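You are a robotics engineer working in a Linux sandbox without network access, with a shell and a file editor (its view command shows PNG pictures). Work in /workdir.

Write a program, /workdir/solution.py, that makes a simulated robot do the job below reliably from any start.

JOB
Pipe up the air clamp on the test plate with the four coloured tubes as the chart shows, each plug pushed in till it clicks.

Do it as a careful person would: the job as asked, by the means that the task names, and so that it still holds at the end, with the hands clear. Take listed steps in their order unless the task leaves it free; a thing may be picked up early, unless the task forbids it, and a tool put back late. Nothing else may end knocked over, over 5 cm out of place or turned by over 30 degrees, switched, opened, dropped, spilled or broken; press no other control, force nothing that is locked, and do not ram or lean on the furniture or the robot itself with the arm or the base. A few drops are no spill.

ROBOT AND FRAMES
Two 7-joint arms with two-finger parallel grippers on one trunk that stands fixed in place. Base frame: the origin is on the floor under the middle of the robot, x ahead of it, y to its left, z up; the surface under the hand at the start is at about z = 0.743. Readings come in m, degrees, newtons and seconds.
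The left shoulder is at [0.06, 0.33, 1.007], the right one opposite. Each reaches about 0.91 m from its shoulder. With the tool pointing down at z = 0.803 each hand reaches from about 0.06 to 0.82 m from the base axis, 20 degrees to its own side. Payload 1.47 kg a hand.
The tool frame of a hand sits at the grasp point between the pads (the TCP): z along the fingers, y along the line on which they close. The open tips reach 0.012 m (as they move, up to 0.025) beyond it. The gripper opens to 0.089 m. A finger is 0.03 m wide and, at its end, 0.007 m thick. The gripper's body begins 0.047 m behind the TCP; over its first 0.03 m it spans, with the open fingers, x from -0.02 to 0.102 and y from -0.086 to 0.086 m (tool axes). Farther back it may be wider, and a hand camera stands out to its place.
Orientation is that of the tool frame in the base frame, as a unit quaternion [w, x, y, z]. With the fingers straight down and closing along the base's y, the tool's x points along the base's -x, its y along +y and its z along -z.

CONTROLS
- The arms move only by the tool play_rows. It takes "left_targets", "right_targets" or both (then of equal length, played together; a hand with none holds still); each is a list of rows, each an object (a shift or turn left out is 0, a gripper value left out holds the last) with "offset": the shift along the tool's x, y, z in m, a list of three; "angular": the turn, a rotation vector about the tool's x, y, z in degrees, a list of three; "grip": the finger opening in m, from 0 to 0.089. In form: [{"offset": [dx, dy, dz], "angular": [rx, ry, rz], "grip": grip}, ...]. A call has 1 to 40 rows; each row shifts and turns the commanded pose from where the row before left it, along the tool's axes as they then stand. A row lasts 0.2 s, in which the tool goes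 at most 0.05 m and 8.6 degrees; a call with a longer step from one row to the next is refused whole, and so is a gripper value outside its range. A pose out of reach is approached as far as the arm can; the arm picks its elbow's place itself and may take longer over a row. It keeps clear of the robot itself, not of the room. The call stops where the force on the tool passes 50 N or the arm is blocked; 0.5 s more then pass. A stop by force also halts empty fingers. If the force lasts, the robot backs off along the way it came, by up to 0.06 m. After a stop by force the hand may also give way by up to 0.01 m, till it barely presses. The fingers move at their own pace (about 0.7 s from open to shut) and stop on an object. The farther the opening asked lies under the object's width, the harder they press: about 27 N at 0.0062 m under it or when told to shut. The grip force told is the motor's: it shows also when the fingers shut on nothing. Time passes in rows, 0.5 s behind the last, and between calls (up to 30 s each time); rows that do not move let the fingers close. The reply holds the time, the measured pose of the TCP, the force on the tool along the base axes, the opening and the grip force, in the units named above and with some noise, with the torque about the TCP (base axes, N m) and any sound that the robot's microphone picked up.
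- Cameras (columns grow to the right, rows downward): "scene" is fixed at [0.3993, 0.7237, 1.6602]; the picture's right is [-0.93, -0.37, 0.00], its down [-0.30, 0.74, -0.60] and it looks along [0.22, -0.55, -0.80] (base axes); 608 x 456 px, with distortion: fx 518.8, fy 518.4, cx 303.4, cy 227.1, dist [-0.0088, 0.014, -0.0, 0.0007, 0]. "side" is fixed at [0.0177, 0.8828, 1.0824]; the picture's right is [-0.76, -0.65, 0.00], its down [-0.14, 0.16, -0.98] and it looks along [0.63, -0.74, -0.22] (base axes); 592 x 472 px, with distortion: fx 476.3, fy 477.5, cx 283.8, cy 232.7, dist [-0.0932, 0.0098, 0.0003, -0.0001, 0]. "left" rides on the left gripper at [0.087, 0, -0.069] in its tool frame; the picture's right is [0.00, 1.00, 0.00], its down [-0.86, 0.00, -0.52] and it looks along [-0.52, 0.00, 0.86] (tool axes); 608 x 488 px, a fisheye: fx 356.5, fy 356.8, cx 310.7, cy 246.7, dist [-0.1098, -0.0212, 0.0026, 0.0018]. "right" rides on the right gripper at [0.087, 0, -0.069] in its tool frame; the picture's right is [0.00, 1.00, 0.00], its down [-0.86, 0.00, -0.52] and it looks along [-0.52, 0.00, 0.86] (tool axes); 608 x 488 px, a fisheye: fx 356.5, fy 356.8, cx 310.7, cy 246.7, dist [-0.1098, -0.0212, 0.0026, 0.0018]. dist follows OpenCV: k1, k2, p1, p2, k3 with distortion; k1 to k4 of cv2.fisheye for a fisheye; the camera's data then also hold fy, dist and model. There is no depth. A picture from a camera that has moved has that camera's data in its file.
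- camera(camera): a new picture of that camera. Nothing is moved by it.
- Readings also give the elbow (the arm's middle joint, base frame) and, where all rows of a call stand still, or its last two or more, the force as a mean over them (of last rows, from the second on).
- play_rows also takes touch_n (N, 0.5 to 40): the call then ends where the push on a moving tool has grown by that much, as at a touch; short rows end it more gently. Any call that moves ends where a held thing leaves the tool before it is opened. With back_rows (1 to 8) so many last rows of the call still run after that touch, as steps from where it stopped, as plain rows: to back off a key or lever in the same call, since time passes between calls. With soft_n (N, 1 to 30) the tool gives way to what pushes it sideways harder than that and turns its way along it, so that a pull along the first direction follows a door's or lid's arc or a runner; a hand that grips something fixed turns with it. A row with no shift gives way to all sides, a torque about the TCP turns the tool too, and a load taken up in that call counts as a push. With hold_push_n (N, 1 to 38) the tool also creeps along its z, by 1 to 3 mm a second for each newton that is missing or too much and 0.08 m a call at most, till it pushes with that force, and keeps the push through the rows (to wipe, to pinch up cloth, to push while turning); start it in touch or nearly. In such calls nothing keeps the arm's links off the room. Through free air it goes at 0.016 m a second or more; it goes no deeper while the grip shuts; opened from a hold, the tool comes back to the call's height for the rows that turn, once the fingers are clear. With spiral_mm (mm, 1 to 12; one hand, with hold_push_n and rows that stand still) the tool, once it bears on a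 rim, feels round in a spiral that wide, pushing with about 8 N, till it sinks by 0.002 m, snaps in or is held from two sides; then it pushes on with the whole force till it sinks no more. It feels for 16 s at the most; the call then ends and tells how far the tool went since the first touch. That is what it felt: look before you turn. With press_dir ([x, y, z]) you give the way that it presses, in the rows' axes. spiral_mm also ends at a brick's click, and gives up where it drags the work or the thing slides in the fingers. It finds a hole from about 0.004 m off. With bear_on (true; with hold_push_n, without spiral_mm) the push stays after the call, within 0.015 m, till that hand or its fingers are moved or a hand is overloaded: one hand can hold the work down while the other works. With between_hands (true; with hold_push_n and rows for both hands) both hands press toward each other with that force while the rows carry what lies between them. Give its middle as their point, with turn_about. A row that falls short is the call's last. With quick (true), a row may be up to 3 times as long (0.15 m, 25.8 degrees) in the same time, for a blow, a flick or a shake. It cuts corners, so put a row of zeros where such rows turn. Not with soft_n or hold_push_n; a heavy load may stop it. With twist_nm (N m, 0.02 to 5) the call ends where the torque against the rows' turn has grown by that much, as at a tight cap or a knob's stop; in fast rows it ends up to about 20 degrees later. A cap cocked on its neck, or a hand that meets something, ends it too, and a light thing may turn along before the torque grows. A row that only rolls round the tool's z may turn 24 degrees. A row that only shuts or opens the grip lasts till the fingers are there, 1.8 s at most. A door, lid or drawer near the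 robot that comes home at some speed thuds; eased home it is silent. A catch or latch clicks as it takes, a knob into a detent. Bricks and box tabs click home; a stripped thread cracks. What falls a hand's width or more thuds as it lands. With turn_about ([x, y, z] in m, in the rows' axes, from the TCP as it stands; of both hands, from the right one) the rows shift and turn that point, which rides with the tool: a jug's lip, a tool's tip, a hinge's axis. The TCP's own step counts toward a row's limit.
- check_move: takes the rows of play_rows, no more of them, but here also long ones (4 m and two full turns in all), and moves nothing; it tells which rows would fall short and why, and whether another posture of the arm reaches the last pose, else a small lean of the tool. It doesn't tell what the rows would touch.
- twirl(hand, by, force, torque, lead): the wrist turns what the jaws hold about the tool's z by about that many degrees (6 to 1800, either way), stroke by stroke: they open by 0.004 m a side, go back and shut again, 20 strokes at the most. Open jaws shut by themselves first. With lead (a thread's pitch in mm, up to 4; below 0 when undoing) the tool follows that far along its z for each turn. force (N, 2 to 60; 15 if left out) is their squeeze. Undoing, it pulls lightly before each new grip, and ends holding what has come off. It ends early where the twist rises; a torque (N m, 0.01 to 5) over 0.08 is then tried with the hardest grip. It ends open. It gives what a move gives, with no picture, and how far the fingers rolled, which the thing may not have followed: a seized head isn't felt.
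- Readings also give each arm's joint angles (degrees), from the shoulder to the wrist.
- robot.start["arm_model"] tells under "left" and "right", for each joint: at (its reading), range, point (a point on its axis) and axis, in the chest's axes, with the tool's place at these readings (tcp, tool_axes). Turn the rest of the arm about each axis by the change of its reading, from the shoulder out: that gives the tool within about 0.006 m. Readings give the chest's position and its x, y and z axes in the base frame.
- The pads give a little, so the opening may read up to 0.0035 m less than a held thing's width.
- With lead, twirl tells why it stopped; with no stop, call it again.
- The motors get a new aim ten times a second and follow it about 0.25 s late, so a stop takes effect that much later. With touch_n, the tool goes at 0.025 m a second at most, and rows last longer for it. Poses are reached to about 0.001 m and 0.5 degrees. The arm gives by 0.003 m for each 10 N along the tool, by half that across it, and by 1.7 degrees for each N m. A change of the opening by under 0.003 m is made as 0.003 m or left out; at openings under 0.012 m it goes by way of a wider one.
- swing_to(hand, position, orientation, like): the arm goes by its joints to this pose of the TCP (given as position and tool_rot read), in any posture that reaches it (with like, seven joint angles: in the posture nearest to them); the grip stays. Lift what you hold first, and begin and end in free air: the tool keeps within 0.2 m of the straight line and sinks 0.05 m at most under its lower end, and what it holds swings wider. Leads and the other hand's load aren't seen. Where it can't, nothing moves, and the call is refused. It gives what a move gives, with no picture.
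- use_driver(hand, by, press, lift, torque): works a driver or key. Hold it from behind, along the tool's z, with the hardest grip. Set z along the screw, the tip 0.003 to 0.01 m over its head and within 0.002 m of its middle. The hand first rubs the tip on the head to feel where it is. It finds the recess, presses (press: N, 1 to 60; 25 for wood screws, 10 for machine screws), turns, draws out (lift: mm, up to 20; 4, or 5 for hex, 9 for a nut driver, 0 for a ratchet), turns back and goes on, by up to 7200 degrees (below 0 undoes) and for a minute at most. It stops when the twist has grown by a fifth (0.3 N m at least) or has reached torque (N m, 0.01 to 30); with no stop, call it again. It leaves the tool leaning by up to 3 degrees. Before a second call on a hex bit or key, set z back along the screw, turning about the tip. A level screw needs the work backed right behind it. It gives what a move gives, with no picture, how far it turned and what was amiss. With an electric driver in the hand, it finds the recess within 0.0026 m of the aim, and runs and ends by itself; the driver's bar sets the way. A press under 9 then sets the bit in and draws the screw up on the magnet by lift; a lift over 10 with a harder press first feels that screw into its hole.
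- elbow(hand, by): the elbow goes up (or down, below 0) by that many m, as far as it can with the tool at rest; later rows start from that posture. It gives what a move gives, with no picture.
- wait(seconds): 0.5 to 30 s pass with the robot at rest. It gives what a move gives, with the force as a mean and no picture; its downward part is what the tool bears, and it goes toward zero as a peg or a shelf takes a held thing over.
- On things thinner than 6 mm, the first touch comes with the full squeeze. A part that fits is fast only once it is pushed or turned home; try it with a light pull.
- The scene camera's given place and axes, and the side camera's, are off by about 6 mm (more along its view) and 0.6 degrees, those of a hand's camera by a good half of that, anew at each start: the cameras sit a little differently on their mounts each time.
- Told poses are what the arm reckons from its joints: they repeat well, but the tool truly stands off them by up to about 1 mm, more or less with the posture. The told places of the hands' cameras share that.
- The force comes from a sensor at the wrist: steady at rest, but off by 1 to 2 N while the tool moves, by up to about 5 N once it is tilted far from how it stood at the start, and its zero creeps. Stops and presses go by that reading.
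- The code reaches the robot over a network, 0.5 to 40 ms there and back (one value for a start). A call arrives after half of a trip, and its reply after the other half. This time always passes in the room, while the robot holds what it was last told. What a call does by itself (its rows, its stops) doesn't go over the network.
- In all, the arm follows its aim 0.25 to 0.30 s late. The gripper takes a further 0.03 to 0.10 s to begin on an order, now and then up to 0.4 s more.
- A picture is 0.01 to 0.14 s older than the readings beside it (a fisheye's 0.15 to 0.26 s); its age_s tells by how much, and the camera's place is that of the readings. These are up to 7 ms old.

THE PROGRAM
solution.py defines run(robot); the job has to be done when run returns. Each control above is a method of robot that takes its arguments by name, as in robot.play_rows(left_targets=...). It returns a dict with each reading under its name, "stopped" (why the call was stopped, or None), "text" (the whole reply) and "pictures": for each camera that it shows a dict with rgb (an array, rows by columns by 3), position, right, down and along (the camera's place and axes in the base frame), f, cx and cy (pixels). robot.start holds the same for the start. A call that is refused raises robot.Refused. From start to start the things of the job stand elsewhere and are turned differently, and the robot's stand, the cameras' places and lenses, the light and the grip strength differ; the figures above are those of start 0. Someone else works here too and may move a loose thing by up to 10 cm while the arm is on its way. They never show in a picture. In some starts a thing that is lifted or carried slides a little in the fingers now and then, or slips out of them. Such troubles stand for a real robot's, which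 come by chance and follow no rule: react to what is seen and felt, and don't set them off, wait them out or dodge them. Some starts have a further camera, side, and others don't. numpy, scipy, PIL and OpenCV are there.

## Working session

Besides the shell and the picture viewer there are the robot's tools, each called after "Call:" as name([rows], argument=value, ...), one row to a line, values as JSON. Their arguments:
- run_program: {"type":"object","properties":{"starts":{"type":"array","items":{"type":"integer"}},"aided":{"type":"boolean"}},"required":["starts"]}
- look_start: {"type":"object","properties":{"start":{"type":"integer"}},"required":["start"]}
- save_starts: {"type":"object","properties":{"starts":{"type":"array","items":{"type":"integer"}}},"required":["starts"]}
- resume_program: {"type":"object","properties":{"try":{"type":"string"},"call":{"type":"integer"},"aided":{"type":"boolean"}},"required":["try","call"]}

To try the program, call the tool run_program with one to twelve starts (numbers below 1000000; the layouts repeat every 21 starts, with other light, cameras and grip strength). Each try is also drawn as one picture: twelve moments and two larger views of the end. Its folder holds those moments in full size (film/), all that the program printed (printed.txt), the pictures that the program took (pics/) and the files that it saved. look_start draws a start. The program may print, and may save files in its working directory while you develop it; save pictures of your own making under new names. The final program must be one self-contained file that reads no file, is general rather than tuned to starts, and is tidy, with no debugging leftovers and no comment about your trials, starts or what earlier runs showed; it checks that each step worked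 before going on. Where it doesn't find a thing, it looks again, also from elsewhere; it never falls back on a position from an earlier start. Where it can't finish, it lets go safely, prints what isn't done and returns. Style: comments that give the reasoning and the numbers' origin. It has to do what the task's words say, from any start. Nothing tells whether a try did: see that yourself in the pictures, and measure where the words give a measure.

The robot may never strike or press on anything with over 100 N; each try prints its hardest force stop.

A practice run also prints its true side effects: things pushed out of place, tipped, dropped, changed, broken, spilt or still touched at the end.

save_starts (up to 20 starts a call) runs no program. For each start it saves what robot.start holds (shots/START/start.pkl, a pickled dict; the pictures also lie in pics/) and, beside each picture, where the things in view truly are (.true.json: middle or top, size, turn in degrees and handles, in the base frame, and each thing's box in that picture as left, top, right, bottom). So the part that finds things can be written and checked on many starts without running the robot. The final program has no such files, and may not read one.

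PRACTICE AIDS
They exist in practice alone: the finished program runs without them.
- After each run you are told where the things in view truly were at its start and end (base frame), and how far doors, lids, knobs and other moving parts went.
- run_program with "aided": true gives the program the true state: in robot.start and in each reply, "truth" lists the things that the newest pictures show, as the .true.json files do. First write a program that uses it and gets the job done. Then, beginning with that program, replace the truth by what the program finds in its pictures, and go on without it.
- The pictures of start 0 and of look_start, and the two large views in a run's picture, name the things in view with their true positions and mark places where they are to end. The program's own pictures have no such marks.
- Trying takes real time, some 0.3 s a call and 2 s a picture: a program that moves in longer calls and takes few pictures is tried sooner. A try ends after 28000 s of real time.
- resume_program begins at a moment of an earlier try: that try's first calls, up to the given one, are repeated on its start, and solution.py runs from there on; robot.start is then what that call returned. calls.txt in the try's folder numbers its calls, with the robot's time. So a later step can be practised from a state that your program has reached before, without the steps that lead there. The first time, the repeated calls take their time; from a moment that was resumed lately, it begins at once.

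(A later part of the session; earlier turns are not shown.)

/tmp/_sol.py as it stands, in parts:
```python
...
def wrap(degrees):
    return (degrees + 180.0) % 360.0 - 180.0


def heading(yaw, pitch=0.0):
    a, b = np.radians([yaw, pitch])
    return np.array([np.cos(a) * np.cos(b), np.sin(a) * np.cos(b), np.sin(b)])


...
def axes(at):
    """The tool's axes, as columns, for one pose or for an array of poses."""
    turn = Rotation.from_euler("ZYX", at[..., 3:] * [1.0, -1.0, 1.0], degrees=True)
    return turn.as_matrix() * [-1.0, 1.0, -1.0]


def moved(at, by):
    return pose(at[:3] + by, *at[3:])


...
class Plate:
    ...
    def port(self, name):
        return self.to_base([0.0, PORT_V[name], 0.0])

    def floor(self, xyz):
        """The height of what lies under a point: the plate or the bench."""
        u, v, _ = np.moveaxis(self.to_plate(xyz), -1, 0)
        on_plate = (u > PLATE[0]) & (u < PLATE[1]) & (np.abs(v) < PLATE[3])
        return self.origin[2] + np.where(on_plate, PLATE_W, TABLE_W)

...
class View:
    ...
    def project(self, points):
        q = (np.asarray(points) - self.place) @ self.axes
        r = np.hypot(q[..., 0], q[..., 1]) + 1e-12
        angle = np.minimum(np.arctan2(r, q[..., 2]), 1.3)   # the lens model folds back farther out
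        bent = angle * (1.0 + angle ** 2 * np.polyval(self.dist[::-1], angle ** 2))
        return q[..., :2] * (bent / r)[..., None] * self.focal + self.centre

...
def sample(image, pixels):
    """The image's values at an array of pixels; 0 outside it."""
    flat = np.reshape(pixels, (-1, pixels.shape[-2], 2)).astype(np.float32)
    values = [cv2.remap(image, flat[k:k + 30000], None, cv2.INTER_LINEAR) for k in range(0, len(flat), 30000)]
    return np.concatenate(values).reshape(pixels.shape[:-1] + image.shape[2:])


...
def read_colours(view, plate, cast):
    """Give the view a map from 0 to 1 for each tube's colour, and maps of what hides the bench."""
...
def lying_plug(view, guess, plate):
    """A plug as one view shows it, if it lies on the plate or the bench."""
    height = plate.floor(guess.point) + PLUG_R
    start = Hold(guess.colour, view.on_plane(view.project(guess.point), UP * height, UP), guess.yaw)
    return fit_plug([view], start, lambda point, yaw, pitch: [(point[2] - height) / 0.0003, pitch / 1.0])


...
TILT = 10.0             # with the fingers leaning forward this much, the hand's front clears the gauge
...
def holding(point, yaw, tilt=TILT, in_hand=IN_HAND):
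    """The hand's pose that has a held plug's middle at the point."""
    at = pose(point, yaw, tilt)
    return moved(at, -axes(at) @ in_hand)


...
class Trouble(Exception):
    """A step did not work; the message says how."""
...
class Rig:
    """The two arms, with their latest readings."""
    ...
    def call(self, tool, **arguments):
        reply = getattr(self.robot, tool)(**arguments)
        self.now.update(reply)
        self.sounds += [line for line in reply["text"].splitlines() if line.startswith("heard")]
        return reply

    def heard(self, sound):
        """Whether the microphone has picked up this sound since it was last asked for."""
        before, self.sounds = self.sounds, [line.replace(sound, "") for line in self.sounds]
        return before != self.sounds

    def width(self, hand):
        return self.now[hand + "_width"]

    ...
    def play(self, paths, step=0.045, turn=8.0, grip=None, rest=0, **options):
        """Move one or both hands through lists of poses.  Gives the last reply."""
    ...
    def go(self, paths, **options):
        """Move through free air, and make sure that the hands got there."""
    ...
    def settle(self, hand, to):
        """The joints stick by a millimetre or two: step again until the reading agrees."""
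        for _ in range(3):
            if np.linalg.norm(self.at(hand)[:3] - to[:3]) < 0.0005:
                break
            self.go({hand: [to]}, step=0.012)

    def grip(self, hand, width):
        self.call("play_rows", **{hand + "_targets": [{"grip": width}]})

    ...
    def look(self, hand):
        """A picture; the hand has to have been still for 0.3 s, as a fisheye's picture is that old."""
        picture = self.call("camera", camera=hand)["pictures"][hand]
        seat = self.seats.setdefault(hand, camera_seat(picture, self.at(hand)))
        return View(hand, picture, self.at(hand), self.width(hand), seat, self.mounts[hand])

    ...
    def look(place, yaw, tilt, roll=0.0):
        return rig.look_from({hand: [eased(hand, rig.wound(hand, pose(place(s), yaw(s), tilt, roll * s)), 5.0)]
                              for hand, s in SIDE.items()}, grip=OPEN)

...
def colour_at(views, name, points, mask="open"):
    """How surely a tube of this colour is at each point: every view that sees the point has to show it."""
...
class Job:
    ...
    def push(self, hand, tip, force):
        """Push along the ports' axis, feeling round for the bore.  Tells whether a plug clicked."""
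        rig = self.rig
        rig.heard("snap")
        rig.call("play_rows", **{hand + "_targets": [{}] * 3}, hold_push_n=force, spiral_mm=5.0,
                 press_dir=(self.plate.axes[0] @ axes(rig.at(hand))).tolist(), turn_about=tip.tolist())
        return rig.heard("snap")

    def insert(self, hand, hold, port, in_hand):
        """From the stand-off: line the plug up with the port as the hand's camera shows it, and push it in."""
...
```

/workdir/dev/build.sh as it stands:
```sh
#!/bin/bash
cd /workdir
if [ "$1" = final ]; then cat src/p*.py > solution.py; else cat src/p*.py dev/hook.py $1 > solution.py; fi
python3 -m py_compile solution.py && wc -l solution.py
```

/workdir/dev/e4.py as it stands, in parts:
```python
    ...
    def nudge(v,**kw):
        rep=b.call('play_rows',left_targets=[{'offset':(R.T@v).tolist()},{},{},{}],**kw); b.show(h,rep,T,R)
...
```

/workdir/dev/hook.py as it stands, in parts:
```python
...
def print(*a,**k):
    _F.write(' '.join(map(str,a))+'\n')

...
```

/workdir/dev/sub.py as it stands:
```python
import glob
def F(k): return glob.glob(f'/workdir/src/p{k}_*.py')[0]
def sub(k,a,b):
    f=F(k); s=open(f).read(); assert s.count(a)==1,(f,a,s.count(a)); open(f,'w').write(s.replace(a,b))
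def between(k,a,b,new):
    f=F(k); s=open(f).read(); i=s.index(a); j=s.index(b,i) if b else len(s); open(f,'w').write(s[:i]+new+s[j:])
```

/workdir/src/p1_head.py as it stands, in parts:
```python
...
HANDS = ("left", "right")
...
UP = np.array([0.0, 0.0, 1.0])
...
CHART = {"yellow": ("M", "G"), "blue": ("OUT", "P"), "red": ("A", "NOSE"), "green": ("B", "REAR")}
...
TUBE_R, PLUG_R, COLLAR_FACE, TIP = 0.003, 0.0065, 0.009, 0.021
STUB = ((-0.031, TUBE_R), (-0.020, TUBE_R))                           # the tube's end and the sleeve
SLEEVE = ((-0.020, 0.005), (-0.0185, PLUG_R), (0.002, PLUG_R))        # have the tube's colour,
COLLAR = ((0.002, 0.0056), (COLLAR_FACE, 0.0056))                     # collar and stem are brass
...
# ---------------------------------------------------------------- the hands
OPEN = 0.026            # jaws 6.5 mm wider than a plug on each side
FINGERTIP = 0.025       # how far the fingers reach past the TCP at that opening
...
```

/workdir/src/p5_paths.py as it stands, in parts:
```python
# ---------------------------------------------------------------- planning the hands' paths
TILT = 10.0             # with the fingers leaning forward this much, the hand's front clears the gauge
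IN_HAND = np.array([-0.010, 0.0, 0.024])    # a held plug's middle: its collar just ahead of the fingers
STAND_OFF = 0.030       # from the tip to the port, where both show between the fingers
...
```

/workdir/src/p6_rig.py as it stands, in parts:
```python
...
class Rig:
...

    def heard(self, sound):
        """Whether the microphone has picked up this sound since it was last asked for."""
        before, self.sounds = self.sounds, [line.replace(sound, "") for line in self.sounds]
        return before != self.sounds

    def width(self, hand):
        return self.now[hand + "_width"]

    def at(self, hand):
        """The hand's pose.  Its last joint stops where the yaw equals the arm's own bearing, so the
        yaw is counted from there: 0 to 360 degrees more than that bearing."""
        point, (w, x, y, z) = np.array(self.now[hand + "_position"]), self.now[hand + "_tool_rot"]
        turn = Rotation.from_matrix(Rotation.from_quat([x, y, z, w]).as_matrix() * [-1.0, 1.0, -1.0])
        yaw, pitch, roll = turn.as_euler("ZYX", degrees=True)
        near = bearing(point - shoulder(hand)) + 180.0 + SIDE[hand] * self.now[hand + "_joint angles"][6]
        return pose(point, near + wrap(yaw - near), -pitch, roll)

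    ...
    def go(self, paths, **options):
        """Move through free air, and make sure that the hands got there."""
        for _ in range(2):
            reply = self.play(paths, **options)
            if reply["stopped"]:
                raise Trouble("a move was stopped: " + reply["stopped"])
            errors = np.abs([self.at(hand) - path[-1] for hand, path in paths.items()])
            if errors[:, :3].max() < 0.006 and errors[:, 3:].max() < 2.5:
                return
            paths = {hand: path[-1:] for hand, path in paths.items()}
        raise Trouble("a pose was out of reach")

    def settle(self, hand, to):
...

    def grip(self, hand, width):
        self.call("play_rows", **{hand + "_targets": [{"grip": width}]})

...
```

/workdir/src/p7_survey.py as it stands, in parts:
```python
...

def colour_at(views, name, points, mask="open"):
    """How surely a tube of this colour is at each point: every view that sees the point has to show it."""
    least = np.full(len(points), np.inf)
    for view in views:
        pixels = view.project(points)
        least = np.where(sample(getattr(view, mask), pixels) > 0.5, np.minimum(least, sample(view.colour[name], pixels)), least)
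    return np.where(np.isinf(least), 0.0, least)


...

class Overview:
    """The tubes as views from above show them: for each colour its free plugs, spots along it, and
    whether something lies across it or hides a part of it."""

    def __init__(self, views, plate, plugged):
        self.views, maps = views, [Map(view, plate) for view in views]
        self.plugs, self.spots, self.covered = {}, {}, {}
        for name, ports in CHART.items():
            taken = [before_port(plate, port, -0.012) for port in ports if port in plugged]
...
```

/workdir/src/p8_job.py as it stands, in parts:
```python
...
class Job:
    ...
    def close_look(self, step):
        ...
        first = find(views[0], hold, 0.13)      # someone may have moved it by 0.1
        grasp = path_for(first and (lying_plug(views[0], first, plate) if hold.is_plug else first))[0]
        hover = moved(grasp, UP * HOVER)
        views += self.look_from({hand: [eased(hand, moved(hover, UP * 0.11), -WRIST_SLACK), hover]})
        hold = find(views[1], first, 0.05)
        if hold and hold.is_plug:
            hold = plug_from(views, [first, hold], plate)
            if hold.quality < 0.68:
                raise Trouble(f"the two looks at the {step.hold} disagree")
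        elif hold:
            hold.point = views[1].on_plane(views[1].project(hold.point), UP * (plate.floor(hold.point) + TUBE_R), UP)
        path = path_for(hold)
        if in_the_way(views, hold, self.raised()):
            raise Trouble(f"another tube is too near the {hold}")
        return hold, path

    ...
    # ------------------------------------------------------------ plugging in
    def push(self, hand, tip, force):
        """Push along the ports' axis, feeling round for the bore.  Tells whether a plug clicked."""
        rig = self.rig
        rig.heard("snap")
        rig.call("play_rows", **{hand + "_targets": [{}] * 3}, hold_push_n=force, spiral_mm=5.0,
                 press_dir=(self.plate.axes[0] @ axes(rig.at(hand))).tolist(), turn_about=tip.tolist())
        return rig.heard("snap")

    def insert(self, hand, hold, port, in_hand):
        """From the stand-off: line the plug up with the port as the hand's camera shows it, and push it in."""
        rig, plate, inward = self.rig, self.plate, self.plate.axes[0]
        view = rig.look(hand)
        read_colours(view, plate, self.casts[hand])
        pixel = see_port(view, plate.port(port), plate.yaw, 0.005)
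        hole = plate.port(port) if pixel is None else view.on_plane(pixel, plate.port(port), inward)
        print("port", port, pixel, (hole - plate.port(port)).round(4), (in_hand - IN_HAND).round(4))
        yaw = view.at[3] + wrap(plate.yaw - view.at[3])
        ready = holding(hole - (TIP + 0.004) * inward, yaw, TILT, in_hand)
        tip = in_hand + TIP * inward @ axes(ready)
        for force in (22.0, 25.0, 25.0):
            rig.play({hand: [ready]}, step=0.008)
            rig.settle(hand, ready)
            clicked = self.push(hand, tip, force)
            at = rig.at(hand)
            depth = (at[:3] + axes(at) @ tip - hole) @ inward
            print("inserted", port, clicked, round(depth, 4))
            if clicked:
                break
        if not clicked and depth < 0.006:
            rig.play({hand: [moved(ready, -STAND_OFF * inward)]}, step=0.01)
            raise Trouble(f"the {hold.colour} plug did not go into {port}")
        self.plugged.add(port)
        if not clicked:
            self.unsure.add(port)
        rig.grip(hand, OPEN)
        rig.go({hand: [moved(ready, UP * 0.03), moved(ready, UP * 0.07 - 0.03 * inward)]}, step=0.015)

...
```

```bash
cd /workdir/dev; python3 - <<'E'
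from sub import *
sub(1,'''SLEEVE = ((-0.020, 0.005), (-0.0185, PLUG_R), (0.002, PLUG_R))        # have''','''SLEEVE = ((-0.020, 0.005), (-0.0185, 0.0062), (0.002, 0.0062))        # have''')
sub(5,'''TILT = 10.0             # with the fingers leaning forward this much, the hand's front clears the gauge
IN_HAND = np.array([-0.010, 0.0, 0.024])    # a held plug's middle: its collar just ahead of the fingers''',
'''TILT = 5.0              # with the fingers leaning forward this much, the hand's front clears the gauge
IN_HAND = np.array([-0.010, 0.0, 0.0213])   # a held plug's middle: its collar just ahead of the fingers''')
between(7,'def colour_at(','class Overview','''def colour_at(views, name, points, mask="open", witnesses=1):
    """How surely a tube of this colour is at each point: every view that sees the point has to show it,
    and there have to be so many of them."""
    pixels = [view.project(points) for view in views]
    sees = np.array([sample(getattr(view, mask), px) > 0.5 for view, px in zip(views, pixels)])
    values = np.array([sample(view.colour[name], px) for view, px in zip(views, pixels)])
    return np.where(sees, values, 1.0).min(0) * (sees.sum(0) >= witnesses)


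def in_the_way(views, hold, raised):
    """Whether another tube lies where the fingers have to go.  Loose tubes lie flat; the raised ones,
    which are plugged in, are looked for up to the ports' height, and between the fingers too.  It takes
    two views to tell a tube's height, and to tell a loop of the tube itself from the part to be taken."""
    frame = np.array([hold.axis, heading(hold.yaw + 90.0), UP])
    middle = hold.point - hold.axis * (0.010 if hold.is_plug else 0.0)
    for name in CHART:
        boxes = [(0.0115, 0.022, -0.002, 0.002, 1 + (name == hold.colour))]
        if name in raised and name != hold.colour:
            boxes.append((0.0, 0.026, 0.014, 0.040, 2))
        for near, far, low, high, witnesses in boxes:
            grid = np.mgrid[-0.018:0.019:0.002, near:far:0.002, low:high:0.003].reshape(3, -1).T
            points = middle + np.vstack([grid, grid * [1.0, -1.0, 1.0]]) @ frame
            if (colour_at(views, name, points, witnesses=witnesses) > 0.5).sum() > 5:
                return True
    return False


''')
sub(8,'''                raise Trouble(f"the two looks at the {step.hold} disagree")
''','''                raise Trouble(f"the two looks at the {step.hold} disagree")
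            if abs(hold.point[2] - plate.floor(hold.point) - PLUG_R) < 0.0025 and abs(hold.pitch) < 6.0:
                hold = lying_plug(views[1], hold, plate)    # it lies flat, so its height is known exactly
''')
E
cat > e10.py <<'E'
import builtins
def _insert(self, hand, hold, port, in_hand):
    rig, plate, inward = self.rig, self.plate, self.plate.axes[0]
    view = rig.look(hand); read_colours(view, plate, self.casts[hand])
    hole = plate.port(port)
    print("port", port, None, np.zeros(3), (in_hand - IN_HAND).round(4))
    yaw = view.at[3] + wrap(plate.yaw - view.at[3])
    def truth():
        T=rig.now['truth']; T=T['things'] if isinstance(T,dict) else T
        t=min([t for t in T if t['name']==hold.colour+' plug'],key=lambda t:np.linalg.norm(t['centre']-hole)); return np.array(t['centre']),t['tilt']
    def show(tag):
        c,tilt=truth(); at=rig.at(hand)
        print('X',port,tag,'t%.0f'%rig.now['t'],'plug',((c-hole)*1000).round(0),tilt,'inhand',(((c-at[:3])@axes(at)-in_hand)*1000).round(1),'tilt%.1f'%at[4],'F',rig.now[hand+'_wrist_force'],'w%.1f'%(rig.width(hand)*1000),'SNAP' if rig.heard('snap') else '','POP' if rig.heard('pop') else '')
    def rows(d,n,**o):
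        A=axes(rig.at(hand)); return rig.call('play_rows',**{hand+'_targets':[{'offset':(np.array(d)/n@A).tolist()}]*n+[{}]*o.pop('rest',0)},**o)
    show('standoff')
    k=len(self.plugged)
    trials=TRIALS[k%len(TRIALS)]
    for n,(how,dy,dz) in enumerate(trials):
        ready = holding(hole - (TIP + 0.004) * inward+np.array([0,dy,dz])/1000, yaw, TILT, in_hand)
        rig.play({hand: [ready]}, step=0.008); rig.settle(hand, ready)
        tip = in_hand + TIP * inward @ axes(ready); tag=f'{how} {dy} {dz}'
        show(tag+' ready')
        pd=(inward @ axes(rig.at(hand))).tolist(); T={hand+'_targets':[{}]*3}
        if how=='about': rig.call('play_rows',**T,hold_push_n=22.0,spiral_mm=5.0,press_dir=pd,turn_about=tip.tolist())
        if how=='spiral': rig.call('play_rows',**T,hold_push_n=22.0,spiral_mm=5.0,press_dir=pd)
        if how=='push': rig.call('play_rows',**{hand+'_targets':[{}]*15},hold_push_n=22.0,press_dir=pd)
        if how=='plain': rows(0.030*inward,30,touch_n=24.0)
        if how=='soft': rows(0.030*inward,30,touch_n=24.0,soft_n=3.0)
        if how=='steps':
            rows(0.010*inward,8,rest=3); show(tag+' 1')
            for j in range(6):
                if abs(rig.now[hand+'_wrist_force'][0])>22: break
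                rows(0.003*inward,3,rest=3); show(tag+' %d'%(j+2))
        show(tag+' END')
        if n<len(trials)-1:
            at=rig.at(hand); rig.play({hand:[moved(at,-((at[:3]-ready[:3])@inward)*inward)]},step=0.002); rig.heard('pop')
    self.plugged.add(port)
    rig.grip(hand, OPEN)
    rig.go({hand: [moved(ready, UP * 0.03), moved(ready, UP * 0.07 - 0.03 * inward)]}, step=0.015)
    if len(self.plugged)>=NPLUG: raise SystemExit
Job.insert=_insert
TRIALS=[[('steps',0,0),('plain',0,0),('soft',0,0),('push',0,0),('spiral',0,0),('about',0,0)]]
NPLUG=3
_run2=_run
def run(robot):
    import traceback
    try: _run2(robot)
    except SystemExit: pass
    except Exception: print(traceback.format_exc())
    builtins.print(''.join(l for l in open('dbg.txt') if not l.startswith(('   ','X','port','hold')))[-1500:])
E
./build.sh dev/e10.py
```

```text
1392 solution.py
```

Call:
run_program(starts=[46], aided=true)

```text
start 46: the program ran to its end; ended at 314 s after 181 calls; force stops 0; side effects: none; picture: runs/015_start46/film.png
truly, at the start (base frame, m): yellow air tube middle [0.65, -0.177, 0.75]; yellow plug middle [0.638, -0.02, 0.752], turned 1.0 degrees; yellow plug middle [0.638, -0.334, 0.752], turned 179.0 degrees; blue air tube middle [0.639, 0.119, 0.755]; blue plug middle [0.802, 0.123, 0.753], turned -95.0 degrees; blue plug middle [0.476, 0.123, 0.747], turned 104.0 degrees; red air tube middle [0.58, -0.197, 0.75]; red plug middle [0.599, 0.035, 0.752], turned -6.0 degrees; red plug middle [0.538, -0.425, 0.752], turned 168.0 degrees; green air tube middle [0.566, 0.282, 0.75]; green plug middle [0.519, 0.432, 0.752], turned 12.0 degrees; green plug middle [0.598, 0.127, 0.752], turned -163.0 degrees
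truly, at the end (base frame, m): yellow air tube middle [0.539, 0.216, 0.765]; yellow plug middle [0.697, 0.225, 0.789], turned 6.0 degrees; yellow plug middle [0.38, 0.209, 0.745], turned -49.0 degrees; blue air tube middle [0.617, 0.111, 0.791]; blue plug middle [0.702, 0.175, 0.79], turned -90.0 degrees; blue plug middle [0.701, 0.049, 0.79], turned -89.0 degrees; red air tube middle [0.579, -0.196, 0.75]; red plug middle [0.599, 0.035, 0.753], turned 10.0 degrees; red plug middle [0.538, -0.425, 0.753], turned -1.0 degrees; green air tube middle [0.566, 0.282, 0.75]; green plug middle [0.519, 0.432, 0.752], turned 12.0 degrees; green plug middle [0.598, 0.127, 0.753], turned -164.0 degrees; piping chart middle [0.932, 0.036, 0.873], turned -93.0 degrees
plate [ 0.7097 -0.0002  0.7891] -0.1912008521224988
left hand: blue plug at [0.477 0.123 0.746] to P
left hand: blue plug at [0.38  0.085 0.746] to OUT
left hand: yellow plug at [ 0.637 -0.021  0.752] to G
```

```bash
cd /workdir; grep '^X' runs/015_start46/dbg.txt | grep -v ready | cut -c3-150
```

```text
P standoff t52 plug [-53.  -1.   1.] 86 inhand [ 1.   0.2 -1.8] tilt5.2 F [-0.2, 0.3, -0.1] w12.9  
P steps 0 0 1 t58 plug [-17.   0.   2.] 86 inhand [ 0.4 -0.1 -1.6] tilt4.9 F [-4.4, 0.8, 2.8] w12.9  
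P steps 0 0 2 t60 plug [-15.   0.   2.] 86 inhand [ 0.7 -0.  -1.6] tilt4.9 F [-5.0, 0.6, 3.0] w12.9  
P steps 0 0 3 t61 plug [-15.   0.   2.] 86 inhand [ 1.3  0.  -1.5] tilt4.5 F [-12.0, 3.2, 5.4] w12.9  
P steps 0 0 4 t63 plug [-14.   0.   2.] 86 inhand [ 0.7  0.1 -1.4] tilt4.2 F [-17.1, 4.1, 7.5] w12.9  
P steps 0 0 5 t65 plug [-9.  0.  2.] 88 inhand [ 1.5 -0.1 -2.4] tilt4.5 F [-10.6, 2.8, 4.2] w12.9 SNAP 
P steps 0 0 6 t66 plug [-8.  0.  2.] 87 inhand [ 0.7 -0.1 -2.3] tilt4.2 F [-17.2, 4.2, 5.8] w12.9  
P steps 0 0 7 t68 plug [-8.  0.  1.] 90 inhand [ 1.5  0.  -2.3] tilt3.7 F [-21.8, 5.7, 7.3] w12.9  
P steps 0 0 END t68 plug [-8.  0.  1.] 90 inhand [ 1.5  0.  -2.3] tilt3.7 F [-21.8, 5.7, 7.3] w12.9  
P plain 0 0 END t80 plug [-8.  0.  1.] 90 inhand [ 1.7 -0.1 -2.6] tilt4.1 F [-1.7, 0.4, -0.5] w12.9 SNAP 
P soft 0 0 END t90 plug [-8.  0.  1.] 90 inhand [ 1.7 -0.3 -2.4] tilt3.2 F [-1.2, 0.0, -1.1] w12.9 SNAP 
P push 0 0 END t97 plug [-8.  0.  1.] 90 inhand [ 2.   0.1 -2.6] tilt3.7 F [-22.7, 4.8, 6.8] w12.9 SNAP 
P spiral 0 0 END t107 plug [-8.  0.  1.] 88 inhand [ 2.2  0.1 -1.9] tilt0.8 F [-2.1, 1.1, 0.7] w12.9 SNAP 
P about 0 0 END t116 plug [-9.  0.  1.] 90 inhand [ 3.  -0.1 -2.2] tilt3.2 F [-1.8, 0.1, 0.1] w12.9 SNAP 
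OUT standoff t146 plug [-49.   0.  -1.] 91 inhand [-0.2  0.1 -0.5] tilt5.2 F [-0.5, 0.7, 0.4] w12.9  
OUT steps 0 0 1 t152 plug [-17.   0.   1.] 91 inhand [-0.  -0.1 -0.7] tilt4.6 F [-6.5, 2.2, 3.1] w12.9  
OUT steps 0 0 2 t154 plug [-14.   0.   1.] 91 inhand [-0.5  0.  -0.7] tilt4.5 F [-8.0, 2.4, 3.2] w12.9  
OUT steps 0 0 3 t156 plug [-13.   0.   1.] 91 inhand [-1.1  0.  -0.4] tilt4.4 F [-10.9, 2.7, 4.4] w12.9  
OUT steps 0 0 4 t158 plug [-9.  0.  1.] 91 inhand [-0.3 -0.1 -0.7] tilt4.4 F [-9.2, 2.9, 3.9] w12.9 SNAP 
OUT steps 0 0 5 t159 plug [-8.  0.  1.] 91 inhand [-0.8 -0.2 -0.7] tilt4.2 F [-14.9, 3.8, 7.4] w12.9  
OUT steps 0 0 6 t161 plug [-8.  0.  1.] 90 inhand [-0.7 -0.1 -0.8] tilt3.7 F [-22.7, 5.2, 9.6] w12.9  
OUT steps 0 0 END t161 plug [-8.  0.  1.] 90 inhand [-0.7 -0.1 -0.8] tilt3.7 F [-22.7, 5.2, 9.6] w12.9  
OUT plain 0 0 END t172 plug [-8.  0.  1.] 91 inhand [-0.4 -0.1 -0.9] tilt4.2 F [-2.8, 1.4, 1.3] w12.9 SNAP 
OUT soft 0 0 END t184 plug [-8.  0.  1.] 89 inhand [-0.  -0.1 -0.5] tilt2.1 F [-1.4, 0.1, 0.3] w12.9 SNAP 
OUT push 0 0 END t192 plug [-8.  0.  1.] 91 inhand [-0.   0.3 -1.1] tilt3.9 F [-21.4, 5.0, 8.3] w12.9 SNAP 
OUT spiral 0 0 END t199 plug [-8.  0.  2.] 88 inhand [ 0.1 -0.2 -1.4] tilt0.3 F [-0.9, 0.6, 0.0] w12.9 SNAP 
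OUT about 0 0 END t208 plug [-8.  0.  1.] 90 inhand [ 0.2 -0.2 -0.8] tilt3.3 F [-2.3, 1.2, 1.3] w12.9 SNAP 
G standoff t238 plug [-51.   0.   2.] 92 inhand [ 1.   0.1 -1.2] tilt5.0 F [-0.9, 0.6, 0.5] w12.9  
G steps 0 0 1 t244 plug [-17.   0.  -0.] 91 inhand [ 1.  -0.2 -0.7] tilt4.5 F [-6.3, 1.1, 0.9] w12.9  
G steps 0 0 2 t246 plug [-15.   0.  -0.] 91 inhand [ 1.2 -0.2 -0.5] tilt4.5 F [-6.3, 1.0, 0.6] w12.9  
G steps 0 0 3 t247 plug [-14.   0.   1.] 91 inhand [ 1.2 -0.1 -1.5] tilt4.4 F [-11.4, 1.7, 4.0] w12.9  
G steps 0 0 4 t249 plug [-13.   0.   1.] 91 inhand [ 1.4 -0.2 -1.6] tilt4.1 F [-17.1, 2.1, 5.9] w12.9  
G steps 0 0 5 t251 plug [-12.   0.  -0.] 92 inhand [ 1.1 -0.  -0.9] tilt3.7 F [-21.9, 2.9, 7.7] w12.9  
G steps 0 0 6 t253 plug [-8.  0. -0.] 93 inhand [ 1.6 -0.2 -1.3] tilt3.6 F [-18.4, 2.2, 5.2] w12.9 SNAP 
G steps 0 0 7 t254 plug [-8.  0. -0.] 93 inhand [ 1.7 -0.2 -1.3] tilt3.4 F [-24.4, 3.3, 8.1] w12.9  
G steps 0 0 END t254 plug [-8.  0. -0.] 93 inhand [ 1.7 -0.2 -1.3] tilt3.4 F [-24.4, 3.3, 8.1] w12.9  
G plain 0 0 END t266 plug [-12.   0.  -0.] 93 inhand [ 1.9 -0.2 -1.4] tilt4.2 F [-3.0, 0.7, 0.3] w12.9  
G soft 0 0 END t277 plug [-8.  0.  1.] 91 inhand [ 2.3 -0.3 -2.1] tilt2.5 F [-3.5, 0.6, 0.8] w12.9 SNAP 
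G push 0 0 END t286 plug [-12.   0.  -0.] 92 inhand [ 2.4 -0.3 -1.6] tilt3.9 F [-22.5, 2.9, 6.3] w12.9  
G spiral 0 0 END t295 plug [-8.  0.  1.] 89 inhand [ 3.  -0.1 -1.7] tilt-0.2 F [-2.5, 0.8, 0.5] w12.9 SNAP 
G about 0 0 END t312 plug [-12.   0.  -0.] 92 inhand [ 2.9 -0.4 -1.6] tilt3.3 F [-3.1, 0.5, 0.8] w12.9  
```

```bash
cd /workdir/dev; python3 - <<'E'
s=open('e10.py').read()
s=s.replace("for n,(how,dy,dz) in enumerate(trials):","for n,(how,dy,dz,dt) in enumerate(trials):")
s=s.replace("ready = holding(hole - (TIP + 0.004) * inward+np.array([0,dy,dz])/1000, yaw, TILT, in_hand)","ready = holding(hole - 0.004 * inward-TIP*heading(yaw,dt)+np.array([0,dy,dz])/1000, yaw, TILT+dt, in_hand)")
s=s.replace("tag=f'{how} {dy} {dz}'","tag=f'{how} {dy} {dz} {dt}'")
s=s.replace("        if how=='steps':","""        if how=='soft2': rows(0.030*inward,30,touch_n=25.0,soft_n=2.0)
        if how=='wiggle':
            W=[{}]*6+[{'angular':[0,a,0]} for a in (1,1,1,1,-1,-1,-1,-1,-1,-1,-1,-1,1,1,1,1)]
            rig.call('play_rows',**{hand+'_targets':W},hold_push_n=23.0,press_dir=pd,turn_about=tip.tolist())
        if how=='admit':
            F0=np.array(rig.now[hand+'_wrist_force']); rows(0.009*inward,6,rest=3); hist=[]
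            for j in range(12):
                F=np.array(rig.now[hand+'_wrist_force'])-F0; hist.append(F.round(0).astype(int).tolist())
                if -F[0]>25 or any('snap' in l for l in rig.sounds): break
                rows(0.0025*inward+np.r_[0,F[1:]]/4000,2,rest=3)
            print('X  hist',hist)
        if how=='steps':""")
s=s.replace("""TRIALS=[[('steps',0,0),('plain',0,0),('soft',0,0),('push',0,0),('spiral',0,0),('about',0,0)]]
NPLUG=3""","""HOW=('admit','soft2','wiggle','spiral')
TRIALS=[[(h,*o) for o in os for h in HOW] for os in ([(0,0,0),(1.5,1.5,0)],[(0,0,4),(-1.5,-1.5,0)],[(0,0,-4),(2.5,0,0)],[(0,-2.5,0),(0,2.5,0)])]
NPLUG=4""")
open('e10.py','w').write(s)
E
./build.sh dev/e10.py
```

```text
1404 solution.py
```

Call:
run_program(starts=[46,44], aided=true)

```text
start 46: the program ran to its end; ended at 514 s after 285 calls; force stops 1, the hardest at 50 N; side effects: none; picture: runs/016_start46/film.png
truly, at the start (base frame, m): yellow air tube middle [0.65, -0.177, 0.75]; yellow plug middle [0.638, -0.02, 0.752], turned 1.0 degrees; yellow plug middle [0.638, -0.334, 0.752], turned 179.0 degrees; blue air tube middle [0.639, 0.119, 0.755]; blue plug middle [0.802, 0.123, 0.753], turned -95.0 degrees; blue plug middle [0.476, 0.123, 0.747], turned 104.0 degrees; red air tube middle [0.58, -0.197, 0.75]; red plug middle [0.599, 0.035, 0.752], turned -6.0 degrees; red plug middle [0.538, -0.425, 0.752], turned 168.0 degrees; green air tube middle [0.566, 0.282, 0.75]; green plug middle [0.519, 0.432, 0.752], turned 12.0 degrees; green plug middle [0.598, 0.127, 0.752], turned -163.0 degrees
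truly, at the end (base frame, m): yellow air tube middle [0.619, 0.282, 0.785]; yellow plug middle [0.702, 0.225, 0.79], turned -89.0 degrees; yellow plug middle [0.702, 0.34, 0.79], turned -89.0 degrees; blue air tube middle [0.616, 0.112, 0.791]; blue plug middle [0.7, 0.175, 0.789], turned -89.0 degrees; blue plug middle [0.701, 0.049, 0.79], turned -89.0 degrees; red air tube middle [0.579, -0.196, 0.75]; red plug middle [0.599, 0.035, 0.753], turned 157.0 degrees; red plug middle [0.538, -0.425, 0.753], turned -4.0 degrees; green air tube middle [0.567, 0.282, 0.75]; green plug middle [0.519, 0.432, 0.753], turned 13.0 degrees; green plug middle [0.599, 0.127, 0.753], turned -165.0 degrees; piping chart middle [0.932, 0.036, 0.873], turned -93.0 degrees
plate [ 0.7096 -0.      0.7891] -0.20528968205009732
left hand: yellow plug at [ 0.637 -0.021  0.752] to G
left hand: yellow plug at [0.397 0.225 0.746] to M
left hand: blue plug at [0.476 0.124 0.746] to P
left hand: blue plug at [0.381 0.086 0.746] to OUT

start 44: the program ran to its end; ended at 601 s after 327 calls; force stops 0; side effects: none; picture: runs/016_start44/film.png
truly, at the start (base frame, m): yellow air tube middle [0.497, -0.234, 0.75]; yellow plug middle [0.486, -0.077, 0.752], turned 1.0 degrees; yellow plug middle [0.484, -0.391, 0.752], turned 179.0 degrees; blue air tube middle [0.555, 0.042, 0.75]; blue plug middle [0.547, 0.204, 0.752], turned 0.0 degrees; blue plug middle [0.542, -0.12, 0.752], turned 179.0 degrees; red air tube middle [0.627, -0.112, 0.75]; red plug middle [0.613, 0.12, 0.753], turned 7.0 degrees; red plug middle [0.618, -0.344, 0.753], turned 174.0 degrees; green air tube middle [0.58, 0.102, 0.75]; green plug middle [0.575, 0.26, 0.752], turned -3.0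 degrees; green plug middle [0.573, -0.056, 0.752], turned -177.0 degrees
truly, at the end (base frame, m): yellow air tube middle [0.497, -0.234, 0.75]; yellow plug middle [0.486, -0.077, 0.753], turned 0.0 degrees; yellow plug middle [0.484, -0.391, 0.752], turned 179.0 degrees; blue air tube middle [0.566, 0.061, 0.786]; blue plug middle [0.649, 0.126, 0.79], turned -89.0 degrees; blue plug middle [0.652, 0.0, 0.79], turned -88.0 degrees; red air tube middle [0.627, -0.113, 0.75]; red plug middle [0.614, 0.119, 0.753], turned 4.0 degrees; red plug middle [0.618, -0.345, 0.753], turned 153.0 degrees; green air tube middle [0.561, -0.158, 0.765]; green plug middle [0.62, -0.262, 0.759], turned 43.0 degrees; green plug middle [0.649, -0.1, 0.79], turned -94.0 degrees; piping chart middle [0.879, -0.1, 0.873], turned -89.0 degrees
plate [ 0.66   -0.0497  0.7898] 0.11849281147112702
left hand: blue plug at [0.546 0.203 0.752] to OUT
right hand: blue tube at [0.406 0.113 0.751] to a better place
right hand: blue plug at [ 0.383 -0.045  0.746] to P
right hand: green plug at [ 0.573 -0.055  0.752] to B
right hand: green plug at [ 0.337 -0.095  0.746] to REAR
```

```bash
cd /workdir; for r in runs/016_*; do grep '^X' $r/dbg.txt | grep -v ready | sed 's/ END t[0-9]*//; s/inhand/ih/; s/  */ /g; s/F \[.*\] w/w/' | cut -c3-150; done
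```

```text
OUT standoff t37 plug [-52. -0. 1.] 90 ih [-0.4 -0.2 -0. ] tilt4.9 w12.8 
hist [[-4, 1, 0], [-5, 1, 1], [-9, 2, 2], [-11, 2, 2], [-15, 2, 3], [-9, 0, 0]]
OUT admit 0 0 0 plug [-8. -0. 0.] 89 ih [-1.1 -0.4 -0.2] tilt4.0 w12.8 SNAP 
OUT soft2 0 0 0 plug [-8. -0. 1.] 87 ih [-0.3 -0.3 -0.8] tilt1.1 w12.8 SNAP 
OUT wiggle 0 0 0 plug [-21. -1. -6.] 98 ih [ 2.9 -0.4 -0.9] tilt3.3 w12.8 
OUT spiral 0 0 0 plug [-9. -0. 0.] 92 ih [ 2.8 -0.3 -1.1] tilt-1.1 w12.8 SNAP 
hist [[-3, 0, 0], [-4, 0, -2], [-4, -1, -2], [-8, 0, -1], [-11, 1, 1], [-17, 2, 4], [-20, 2, 4], [-23, 2, 4], [-25, 2, 3], [-26, 2, 2]]
OUT admit 1.5 1.5 0 plug [-14. -0. -2.] 95 ih [ 5.3 -0.5 -0.6] tilt2.7 w12.8 
OUT soft2 1.5 1.5 0 plug [-11. -0. 0.] 90 ih [ 5.2 -0.4 -0.9] tilt2.4 w12.8 
OUT wiggle 1.5 1.5 0 plug [-11. -0. 0.] 91 ih [ 4.8 -0.8 -1.5] tilt3.6 w12.8 
OUT spiral 1.5 1.5 0 plug [-11. -0. 1.] 88 ih [ 5.3 -0.6 -1.4] tilt0.9 w12.8 
P standoff t191 plug [-51. -1. 1.] 90 ih [ 0.4 -1.1 -0.3] tilt5.4 w13.2 
hist [[-3, 1, 1], [-6, -1, 2], [-8, -1, 3], [-11, -2, 3], [-14, -2, 2], [-18, -4, 4], [-20, -3, 4], [-14, 0, 0]]
P admit 0 0 4 plug [-8. -0. -1.] 93 ih [ 0.5 -0.8 -0.2] tilt7.6 w12.8 SNAP 
P soft2 0 0 4 plug [-8. -0. 0.] 90 ih [ 0.7 -0.6 -0.7] tilt6.2 w12.8 SNAP 
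P wiggle 0 0 4 plug [-8. -0. -1.] 93 ih [ 2.9 -0.8 -1.7] tilt7.5 w12.8 SNAP 
P spiral 0 0 4 plug [-8. -0. 0.] 90 ih [ 3.1 -0.7 -1.8] tilt3.8 w12.8 SNAP 
hist [[-1, 1, 0], [-2, 2, -1], [-4, 2, 0], [-5, 1, 2], [-9, 0, 2], [-12, -2, 3], [-15, -3, 3], [-10, 0, 1]]
P admit -1.5 -1.5 0 plug [-8. -0. 0.] 91 ih [ 3. -0.8 -2.2] tilt4.6 w12.8 SNAP 
P soft2 -1.5 -1.5 0 plug [-8. -0. 0.] 89 ih [ 3.2 -0.7 -1.6] tilt3.1 w12.8 SNAP 
P wiggle -1.5 -1.5 0 plug [-9. -0. -1.] 92 ih [ 4. -0.8 -2. ] tilt3.8 w12.8 SNAP 
P spiral -1.5 -1.5 0 plug [-8. -0. 0.] 89 ih [ 3.3 -0.8 -1.8] tilt1.1 w12.8 SNAP 
B standoff t328 plug [-50. -1. 1.] 91 ih [ 0.5 -0.3 -0.2] tilt5.2 w12.8 
hist [[-4, 0, 1], [-7, -1, 2], [-8, -1, 2], [-12, -2, 3], [-15, -2, 3], [-19, -2, 4], [-20, -1, 3], [-14, 1, -1]]
B admit 0 0 -4 plug [-8. -0. 0.] 88 ih [ 0.7 -0.5 0.1] tilt-0.5 w12.8 SNAP 
B soft2 0 0 -4 plug [-14. -0. 1.] 85 ih [ 2.4 -0.3 0.2] tilt-4.4 w12.8 
B wiggle 0 0 -4 plug [-8. -0. 0.] 91 ih [ 3.8 -0.7 -1.2] tilt0.1 w12.8 SNAP 
B spiral 0 0 -4 plug [-9. -0. 0.] 88 ih [ 4.3 -0.5 -0.4] tilt-1.1 w12.8 SNAP 
hist [[0, 0, 0], [-3, -1, -1], [-4, -2, -1], [-9, -4, 2], [-9, -2, 0], [-14, -3, 3], [-18, -3, 4], [-21, -3, 4], [-22, -2, 3], [-25, -2, 2], [-26, -
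B admit 2.5 0 0 plug [-12. -0. -1.] 93 ih [ 6.6 -0.4 -1. ] tilt2.7 w12.8 
B soft2 2.5 0 0 plug [-11. -0. 0.] 90 ih [ 6.6 -0.5 -0.9] tilt3.1 w12.8 
B wiggle 2.5 0 0 plug [-11. -0. 0.] 91 ih [ 6.5 -0.9 -1.1] tilt3.4 w12.8 
B spiral 2.5 0 0 plug [-11. -0. 1.] 88 ih [ 6.8 -0.7 -1.4] tilt0.2 w12.8 
REAR standoff t469 plug [-49. -1. 3.] 93 ih [-1.3 -0.1 0.7] tilt5.2 w12.8 
hist [[-13, -3, 6], [-18, -2, 6], [-10, 0, 2], [-14, -1, 2], [-21, -2, 5], [-23, -1, 4], [-24, -2, 3], [-25, -1, 2], [-25, -1, 1]]
REAR admit 0 -2.5 0 plug [-13. -0. -1.] 95 ih [ 3.1 -0.4 -0.7] tilt2.8 w12.8 
REAR soft2 0 -2.5 0 plug [-9. -0. -1.] 92 ih [ 4.6 -0.3 -0.3] tilt1.5 w12.8 SNAP 
REAR wiggle 0 -2.5 0 plug [-20. -0. -9.] 105 ih [ 7.8 -0.7 -1.5] tilt3.6 w12.8 
REAR spiral 0 -2.5 0 plug [-18. -0. -5.] 106 ih [ 8.7 -0.9 -2.2] tilt3.7 w12.8 
hist [[0, 0, 0], [0, 0, 0], [-2, 0, -1], [-7, -1, 1], [-12, -2, 3], [-19, -2, 4], [-21, -2, 2], [-22, -2, 0], [-23, -1, -2], [-22, 0, -4], [-25, 0, 
REAR admit 0 2.5 0 plug [-18. -1. -2.] 122 ih [13.1 -1.1 -3.4] tilt2.9 w12.8 
REAR soft2 0 2.5 0 plug [-18. -0. 6.] 122 ih [13.3 -0.4 -4.3] tilt3.4 w12.8 
REAR wiggle 0 2.5 0 plug [-18. -0. 4.] 124 ih [12.9 -0.2 -3.9] tilt3.1 w12.8 
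REAR spiral 0 2.5 0 plug [-18. 3. 1.] 125 ih [13. -0.2 -4.1] tilt3.8 w12.8 
G standoff t38 plug [-49. 0. 1.] 92 ih [ 0.8 -0.2 -1.6] tilt5.3 w12.9 
hist [[-4, 0, -1], [-6, 1, 1], [-7, 0, 0], [-11, 0, 1], [-15, 0, 3], [-10, 0, 0]]
G admit 0 0 0 plug [-8. 0. 1.] 91 ih [ 0.4 0. -2.1] tilt4.4 w12.9 SNAP 
G soft2 0 0 0 plug [-8. 0. 1.] 89 ih [ 0.6 -0.3 -1.7] tilt1.9 w12.9 SNAP 
G wiggle 0 0 0 plug [-8. 0. 1.] 90 ih [ 2.9 -0.1 -2.9] tilt3.7 w12.9 SNAP 
G spiral 0 0 0 plug [-8. 0. 1.] 88 ih [ 3.3 -0. -2.2] tilt0.7 w12.9 SNAP 
hist [[-2, 0, 0], [-3, -2, -3], [-5, -1, -1], [-6, -1, -1], [-10, 0, 1], [-14, 0, 2], [-9, -1, 1]]
G admit 1.5 1.5 0 plug [-8. 0. 1.] 91 ih [ 3.4 -0.2 -2.9] tilt4.5 w12.9 SNAP 
G soft2 1.5 1.5 0 plug [-8. 0. 1.] 89 ih [ 3.7 -0.3 -2.2] tilt2.3 w12.9 SNAP 
G wiggle 1.5 1.5 0 plug [-9. 0. 1.] 91 ih [ 4.4 -0.1 -2.8] tilt3.6 w12.9 SNAP 
G spiral 1.5 1.5 0 plug [-8. 0. 2.] 87 ih [ 3.8 -0.1 -2.5] tilt0.2 w12.9 SNAP 
M standoff t161 plug [-50. 0. -0.] 93 ih [-1. 0.2 0.4] tilt4.9 w12.9 
hist [[-10, 0, 4], [-13, 0, 4], [-14, 0, 3], [-18, 0, 4], [-23, 0, 5], [-25, 1, 4], [-26, 0, 3]]
M admit 0 0 4 plug [-16. 0. -1.] 97 ih [ 2.4 -0.1 -1.3] tilt7.2 w12.9 
M soft2 0 0 4 plug [-9. 0. 1.] 91 ih [ 2.4 -0.2 -1.1] tilt5.0 w12.9 SNAP 
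M wiggle 0 0 4 plug [-9. 0. -0.] 93 ih [ 2.6 0.1 -0.6] tilt8.1 w12.9 SNAP 
M spiral 0 0 4 plug [-9. 0. 1.] 90 ih [ 2.7 0.1 -1.1] tilt3.7 w12.9 SNAP 
hist [[-3, 1, 2], [-5, 2, 2], [-5, 0, 2], [-7, 1, 2], [-13, 1, 4], [-9, 1, 1]]
M admit -1.5 -1.5 0 plug [-10. 0. 1.] 91 ih [ 2.5 -0.1 -1.2] tilt4.4 w12.9 SNAP 
M soft2 -1.5 -1.5 0 plug [-9. 0. 1.] 89 ih [ 2.8 -0.1 -0.9] tilt2.5 w12.9 SNAP 
M wiggle -1.5 -1.5 0 plug [-10. 0. 1.] 91 ih [ 3.7 0.1 -1.8] tilt3.9 w12.9 SNAP 
M spiral -1.5 -1.5 0 plug [-9. 0. 1.] 90 ih [ 3. -0.1 -1.2] tilt1.9 w12.9 SNAP 
P standoff t299 plug [-51. 0. 1.] 88 ih [ 0.4 0.3 -1.3] tilt4.9 w12.9 
hist [[-5, 2, 2], [-8, 3, 2], [-10, 2, 2], [-13, 2, 2], [-21, 4, 4], [-23, 4, 4], [-24, 3, 2], [-24, 2, 1], [-17, -1, -3]]
P admit 0 0 -4 plug [-8. 0. 2.] 88 ih [ 2. -0.2 -2.4] tilt-0.5 w12.9 SNAP 
P soft2 0 0 -4 plug [-13. 0. 2.] 86 ih [ 3.3 -0.2 -1.9] tilt-2.3 w12.9 
P wiggle 0 0 -4 plug [-8. 0. 1.] 90 ih [ 3.4 -0.2 -2.2] tilt-0.1 w12.9 SNAP 
P spiral 0 0 -4 plug [-14. 0. 3.] 84 ih [ 4.2 -0.2 -2. ] tilt-4.9 w12.9 
hist [[0, 0, 0], [-2, -2, -2], [-4, -2, -1], [-6, 0, 0], [-9, 1, 2], [-13, 1, 3], [-16, 2, 3], [-20, 2, 4], [-15, 0, 2]]
P admit 2.5 0 0 plug [-9. 0. -0.] 93 ih [ 4.1 -0.5 -1.4] tilt4.0 w12.9 SNAP 
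P soft2 2.5 0 0 plug [-9. 0. 1.] 90 ih [ 4.3 -0. -1.6] tilt2.7 w12.9 SNAP 
P wiggle 2.5 0 0 plug [-9. 0. 1.] 91 ih [ 4.1 -0. -1.9] tilt3.8 w12.9 SNAP 
P spiral 2.5 0 0 plug [-9. 0. 1.] 89 ih [ 4.4 -0.4 -1.2] tilt1.5 w12.9 SNAP 
OUT standoff t424 plug [-49. 1. -3.] 91 ih [-0.3 0.1 -0.2] tilt5.3 w12.9 
hist [[-15, 3, 6], [-19, 3, 6], [-23, 2, 5], [-11, 0, 2], [-14, 1, 3], [-10, 0, 1]]
OUT admit 0 -2.5 0 plug [-8. 0. 1.] 89 ih [-0.3 -0.1 0.3] tilt4.4 w12.9 SNAP 
OUT soft2 0 -2.5 0 plug [-21. -1. -4.] 83 ih [ 0.4 -0.6 1. ] tilt1.6 w12.9 
OUT wiggle 0 -2.5 0 plug [-20. -1. -6.] 87 ih [ 0.8 -0.3 0.4] tilt3.6 w12.9 
OUT spiral 0 -2.5 0 plug [-15. 0. 3.] 84 ih [ 1.6 -0. 1.1] tilt1.5 w12.9 
hist [[-3, 1, 2], [-5, 1, 2], [-7, 1, 3], [-14, 2, 4], [-17, 2, 4], [-20, 2, 4], [-23, 2, 3], [-24, 2, 3], [-15, -1, -2]]
OUT admit 0 2.5 0 plug [-9. 0. 2.] 87 ih [ 4.9 -0.5 0.6] tilt3.6 w12.9 SNAP 
OUT soft2 0 2.5 0 plug [-10. 0. -0.] 95 ih [ 8. -0.4 9. ] tilt13.0 w0.0 
OUT wiggle 0 2.5 0 plug [-9. 0. -1.] 97 ih [5.6 0.3 6.6] tilt4.6 w0.0 
OUT spiral 0 2.5 0 plug [-10. 0. -0.] 93 ih [ 5.7 -1.2 7.3] tilt0.3 w0.0 
```

```bash
cd /workdir/dev; python3 - <<'E'
from sub import *
sub(6,'''    def at(self, hand):''','''    def force(self, hand):
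        return np.array(self.now[hand + "_wrist_force"])

    def at(self, hand):''')
sub(6,'''    def grip(self, hand, width):''','''    def nudge(self, hand, by):
        """Shift the arm's aim, which under a load lies ahead of the hand, and rest for a steady force."""
        count = int(np.linalg.norm(by) / 0.0015) + 1
        rows = [{"offset": (by @ axes(self.at(hand)) / count).tolist()}] * count
        return self.call("play_rows", **{hand + "_targets": rows + [{}] * 3})

    def grip(self, hand, width):''')
between(8,'    def push(self, hand, tip, force):','    def insert(','''    def push(self, hand, tip, hole):
        """Push the held plug in from just before the hole.  Tells whether it clicked.

        A straight plug clicks at 15 to 17 N and slides in the fingers at about 24 N.  The arm gives
        sideways under the push, and that or a slant jams the stem.  So the push grows step by step,
        each step gives way to the sideways force, and at 19 N the plug is rocked, not forced."""
        rig, inward = self.rig, self.plate.axes[0]
        rig.call("wait", seconds=0.5)
        zero = rig.force(hand)

        def load():
            return (zero - rig.force(hand)) @ inward

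        def advance(by):
            rig.nudge(hand, by * inward + (rig.force(hand) - zero + load() * inward) / STIFF_ACROSS)

        def build_up(force):
            for _ in range(12):
                if load() > force or rig.heard("snap", forget=False) or rig.width(hand) < 0.009:
                    break
                advance(np.clip((force + 1.0 - load()) / STIFF_ALONG, 0.001, 0.0025))

        def depth():
            return (rig.at(hand)[:3] + axes(rig.at(hand)) @ tip - hole) @ inward

        rig.heard("snap")
        advance(0.007)
        build_up(6.5)
        if depth() < 0.0035:    # in the bore, it would have gone 5 mm by now: it is on the rim
            advance(-load() / STIFF_ALONG - 0.002)
            rig.call("play_rows", **{hand + "_targets": [{}] * 3}, hold_push_n=9.0, spiral_mm=5.0,
                     press_dir=(inward @ axes(rig.at(hand))).tolist(), turn_about=tip.tolist())
        for rock in (0.0, -4.0, 4.0, -7.0, 7.0):
            if depth() > 0.002 and not rig.heard("snap", forget=False):
                there = [{"angular": [0.0, rock / 5.0, 0.0]}] * 5
                back = [{"angular": [0.0, -rock / 5.0, 0.0]}] * 5
                if rock:
                    rig.call("play_rows", **{hand + "_targets": there + back + [{}] * 3}, turn_about=tip.tolist())
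                build_up(18.0)
        clicked = rig.heard("snap")
        if clicked:
            build_up(12.0)      # the click comes just before the collar meets the port
        advance(-load() / STIFF_ALONG)
        return clicked

''')
between(8,'        for force in (22.0, 25.0, 25.0):','        if not clicked and depth','''        for _ in range(2):
            rig.play({hand: [ready]}, step=0.008)
            rig.settle(hand, ready)
            clicked = self.push(hand, tip, hole)
            at = rig.at(hand)
            depth = (at[:3] + axes(at) @ tip - hole) @ inward
            print("inserted", port, clicked, round(depth, 4))
            if clicked:
                break
''')
between(6,'    def heard(self','    def width','''    def heard(self, sound, forget=True):
        """Whether the microphone has picked up this sound since it was last forgotten."""
        found = any(sound in line for line in self.sounds)
        if forget:
            self.sounds = [line.replace(sound, "") for line in self.sounds]
        return found

''')
sub(1,'''OPEN = 0.026 ''','''STIFF_ALONG, STIFF_ACROSS = 2400.0, 4000.0      # N/m at a port, along the push and across it (measured)
OPEN = 0.026 ''')
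s=open('e10.py').read()
s=s.replace("        if how=='steps':","""        if how=='new':
            n0=len(_H); ok=self.push(hand,tip,hole); print('X  hist',ok,' '.join(_H[n0:]))
        if how=='steps':""")
s=s.replace("def _insert(","""_H=[]
_c3=Rig.call
def _c4(self,tool,**a):
    r=_c3(self,tool,**a)
    for h in HANDS:
        if h+'_targets' in a: _H.append(('S' if 'spiral_mm' in a else 'R' if 'turn_about' in a else '')+'%.0f'%-self.force(h)[0]+('*' if 'snap' in r['text'] else ''))
    return r
Rig.call=_c4
def _insert(""")
s=s.replace("'w%.1f'%(rig.width(hand)*1000)","'w%.1f/%.0f'%(rig.width(hand)*1000,rig.now[hand+'_grasp_force'])")
s=s[:s.index("HOW=(")]+"""TRIALS=[[('new',*o) for o in os] for os in ([(0,0,0),(1.5,1.5,0),(0,0,5),(0,-3,0)],[(0,0,-5),(-1.5,-1.5,0),(0,3,0),(0,0,0)],[(0,0,4),(3,0,0),(0,0,-7),(0,0,0)],[(0,-3,0),(0,0,7),(-3,2,0),(0,0,0)])]
NPLUG=4
"""+s[s.index("_run2=_run"):]
s=s.replace("        show(tag+' ready')","        show(tag+' ready')\n        if how=='new':\n            c,tl=truth(); tip=(c+TIP*heading(yaw,tl-90)-rig.at(hand)[:3])@axes(rig.at(hand))")
open('e10.py','w').write(s)
E
./build.sh dev/e10.py
```

```text
1464 solution.py
```

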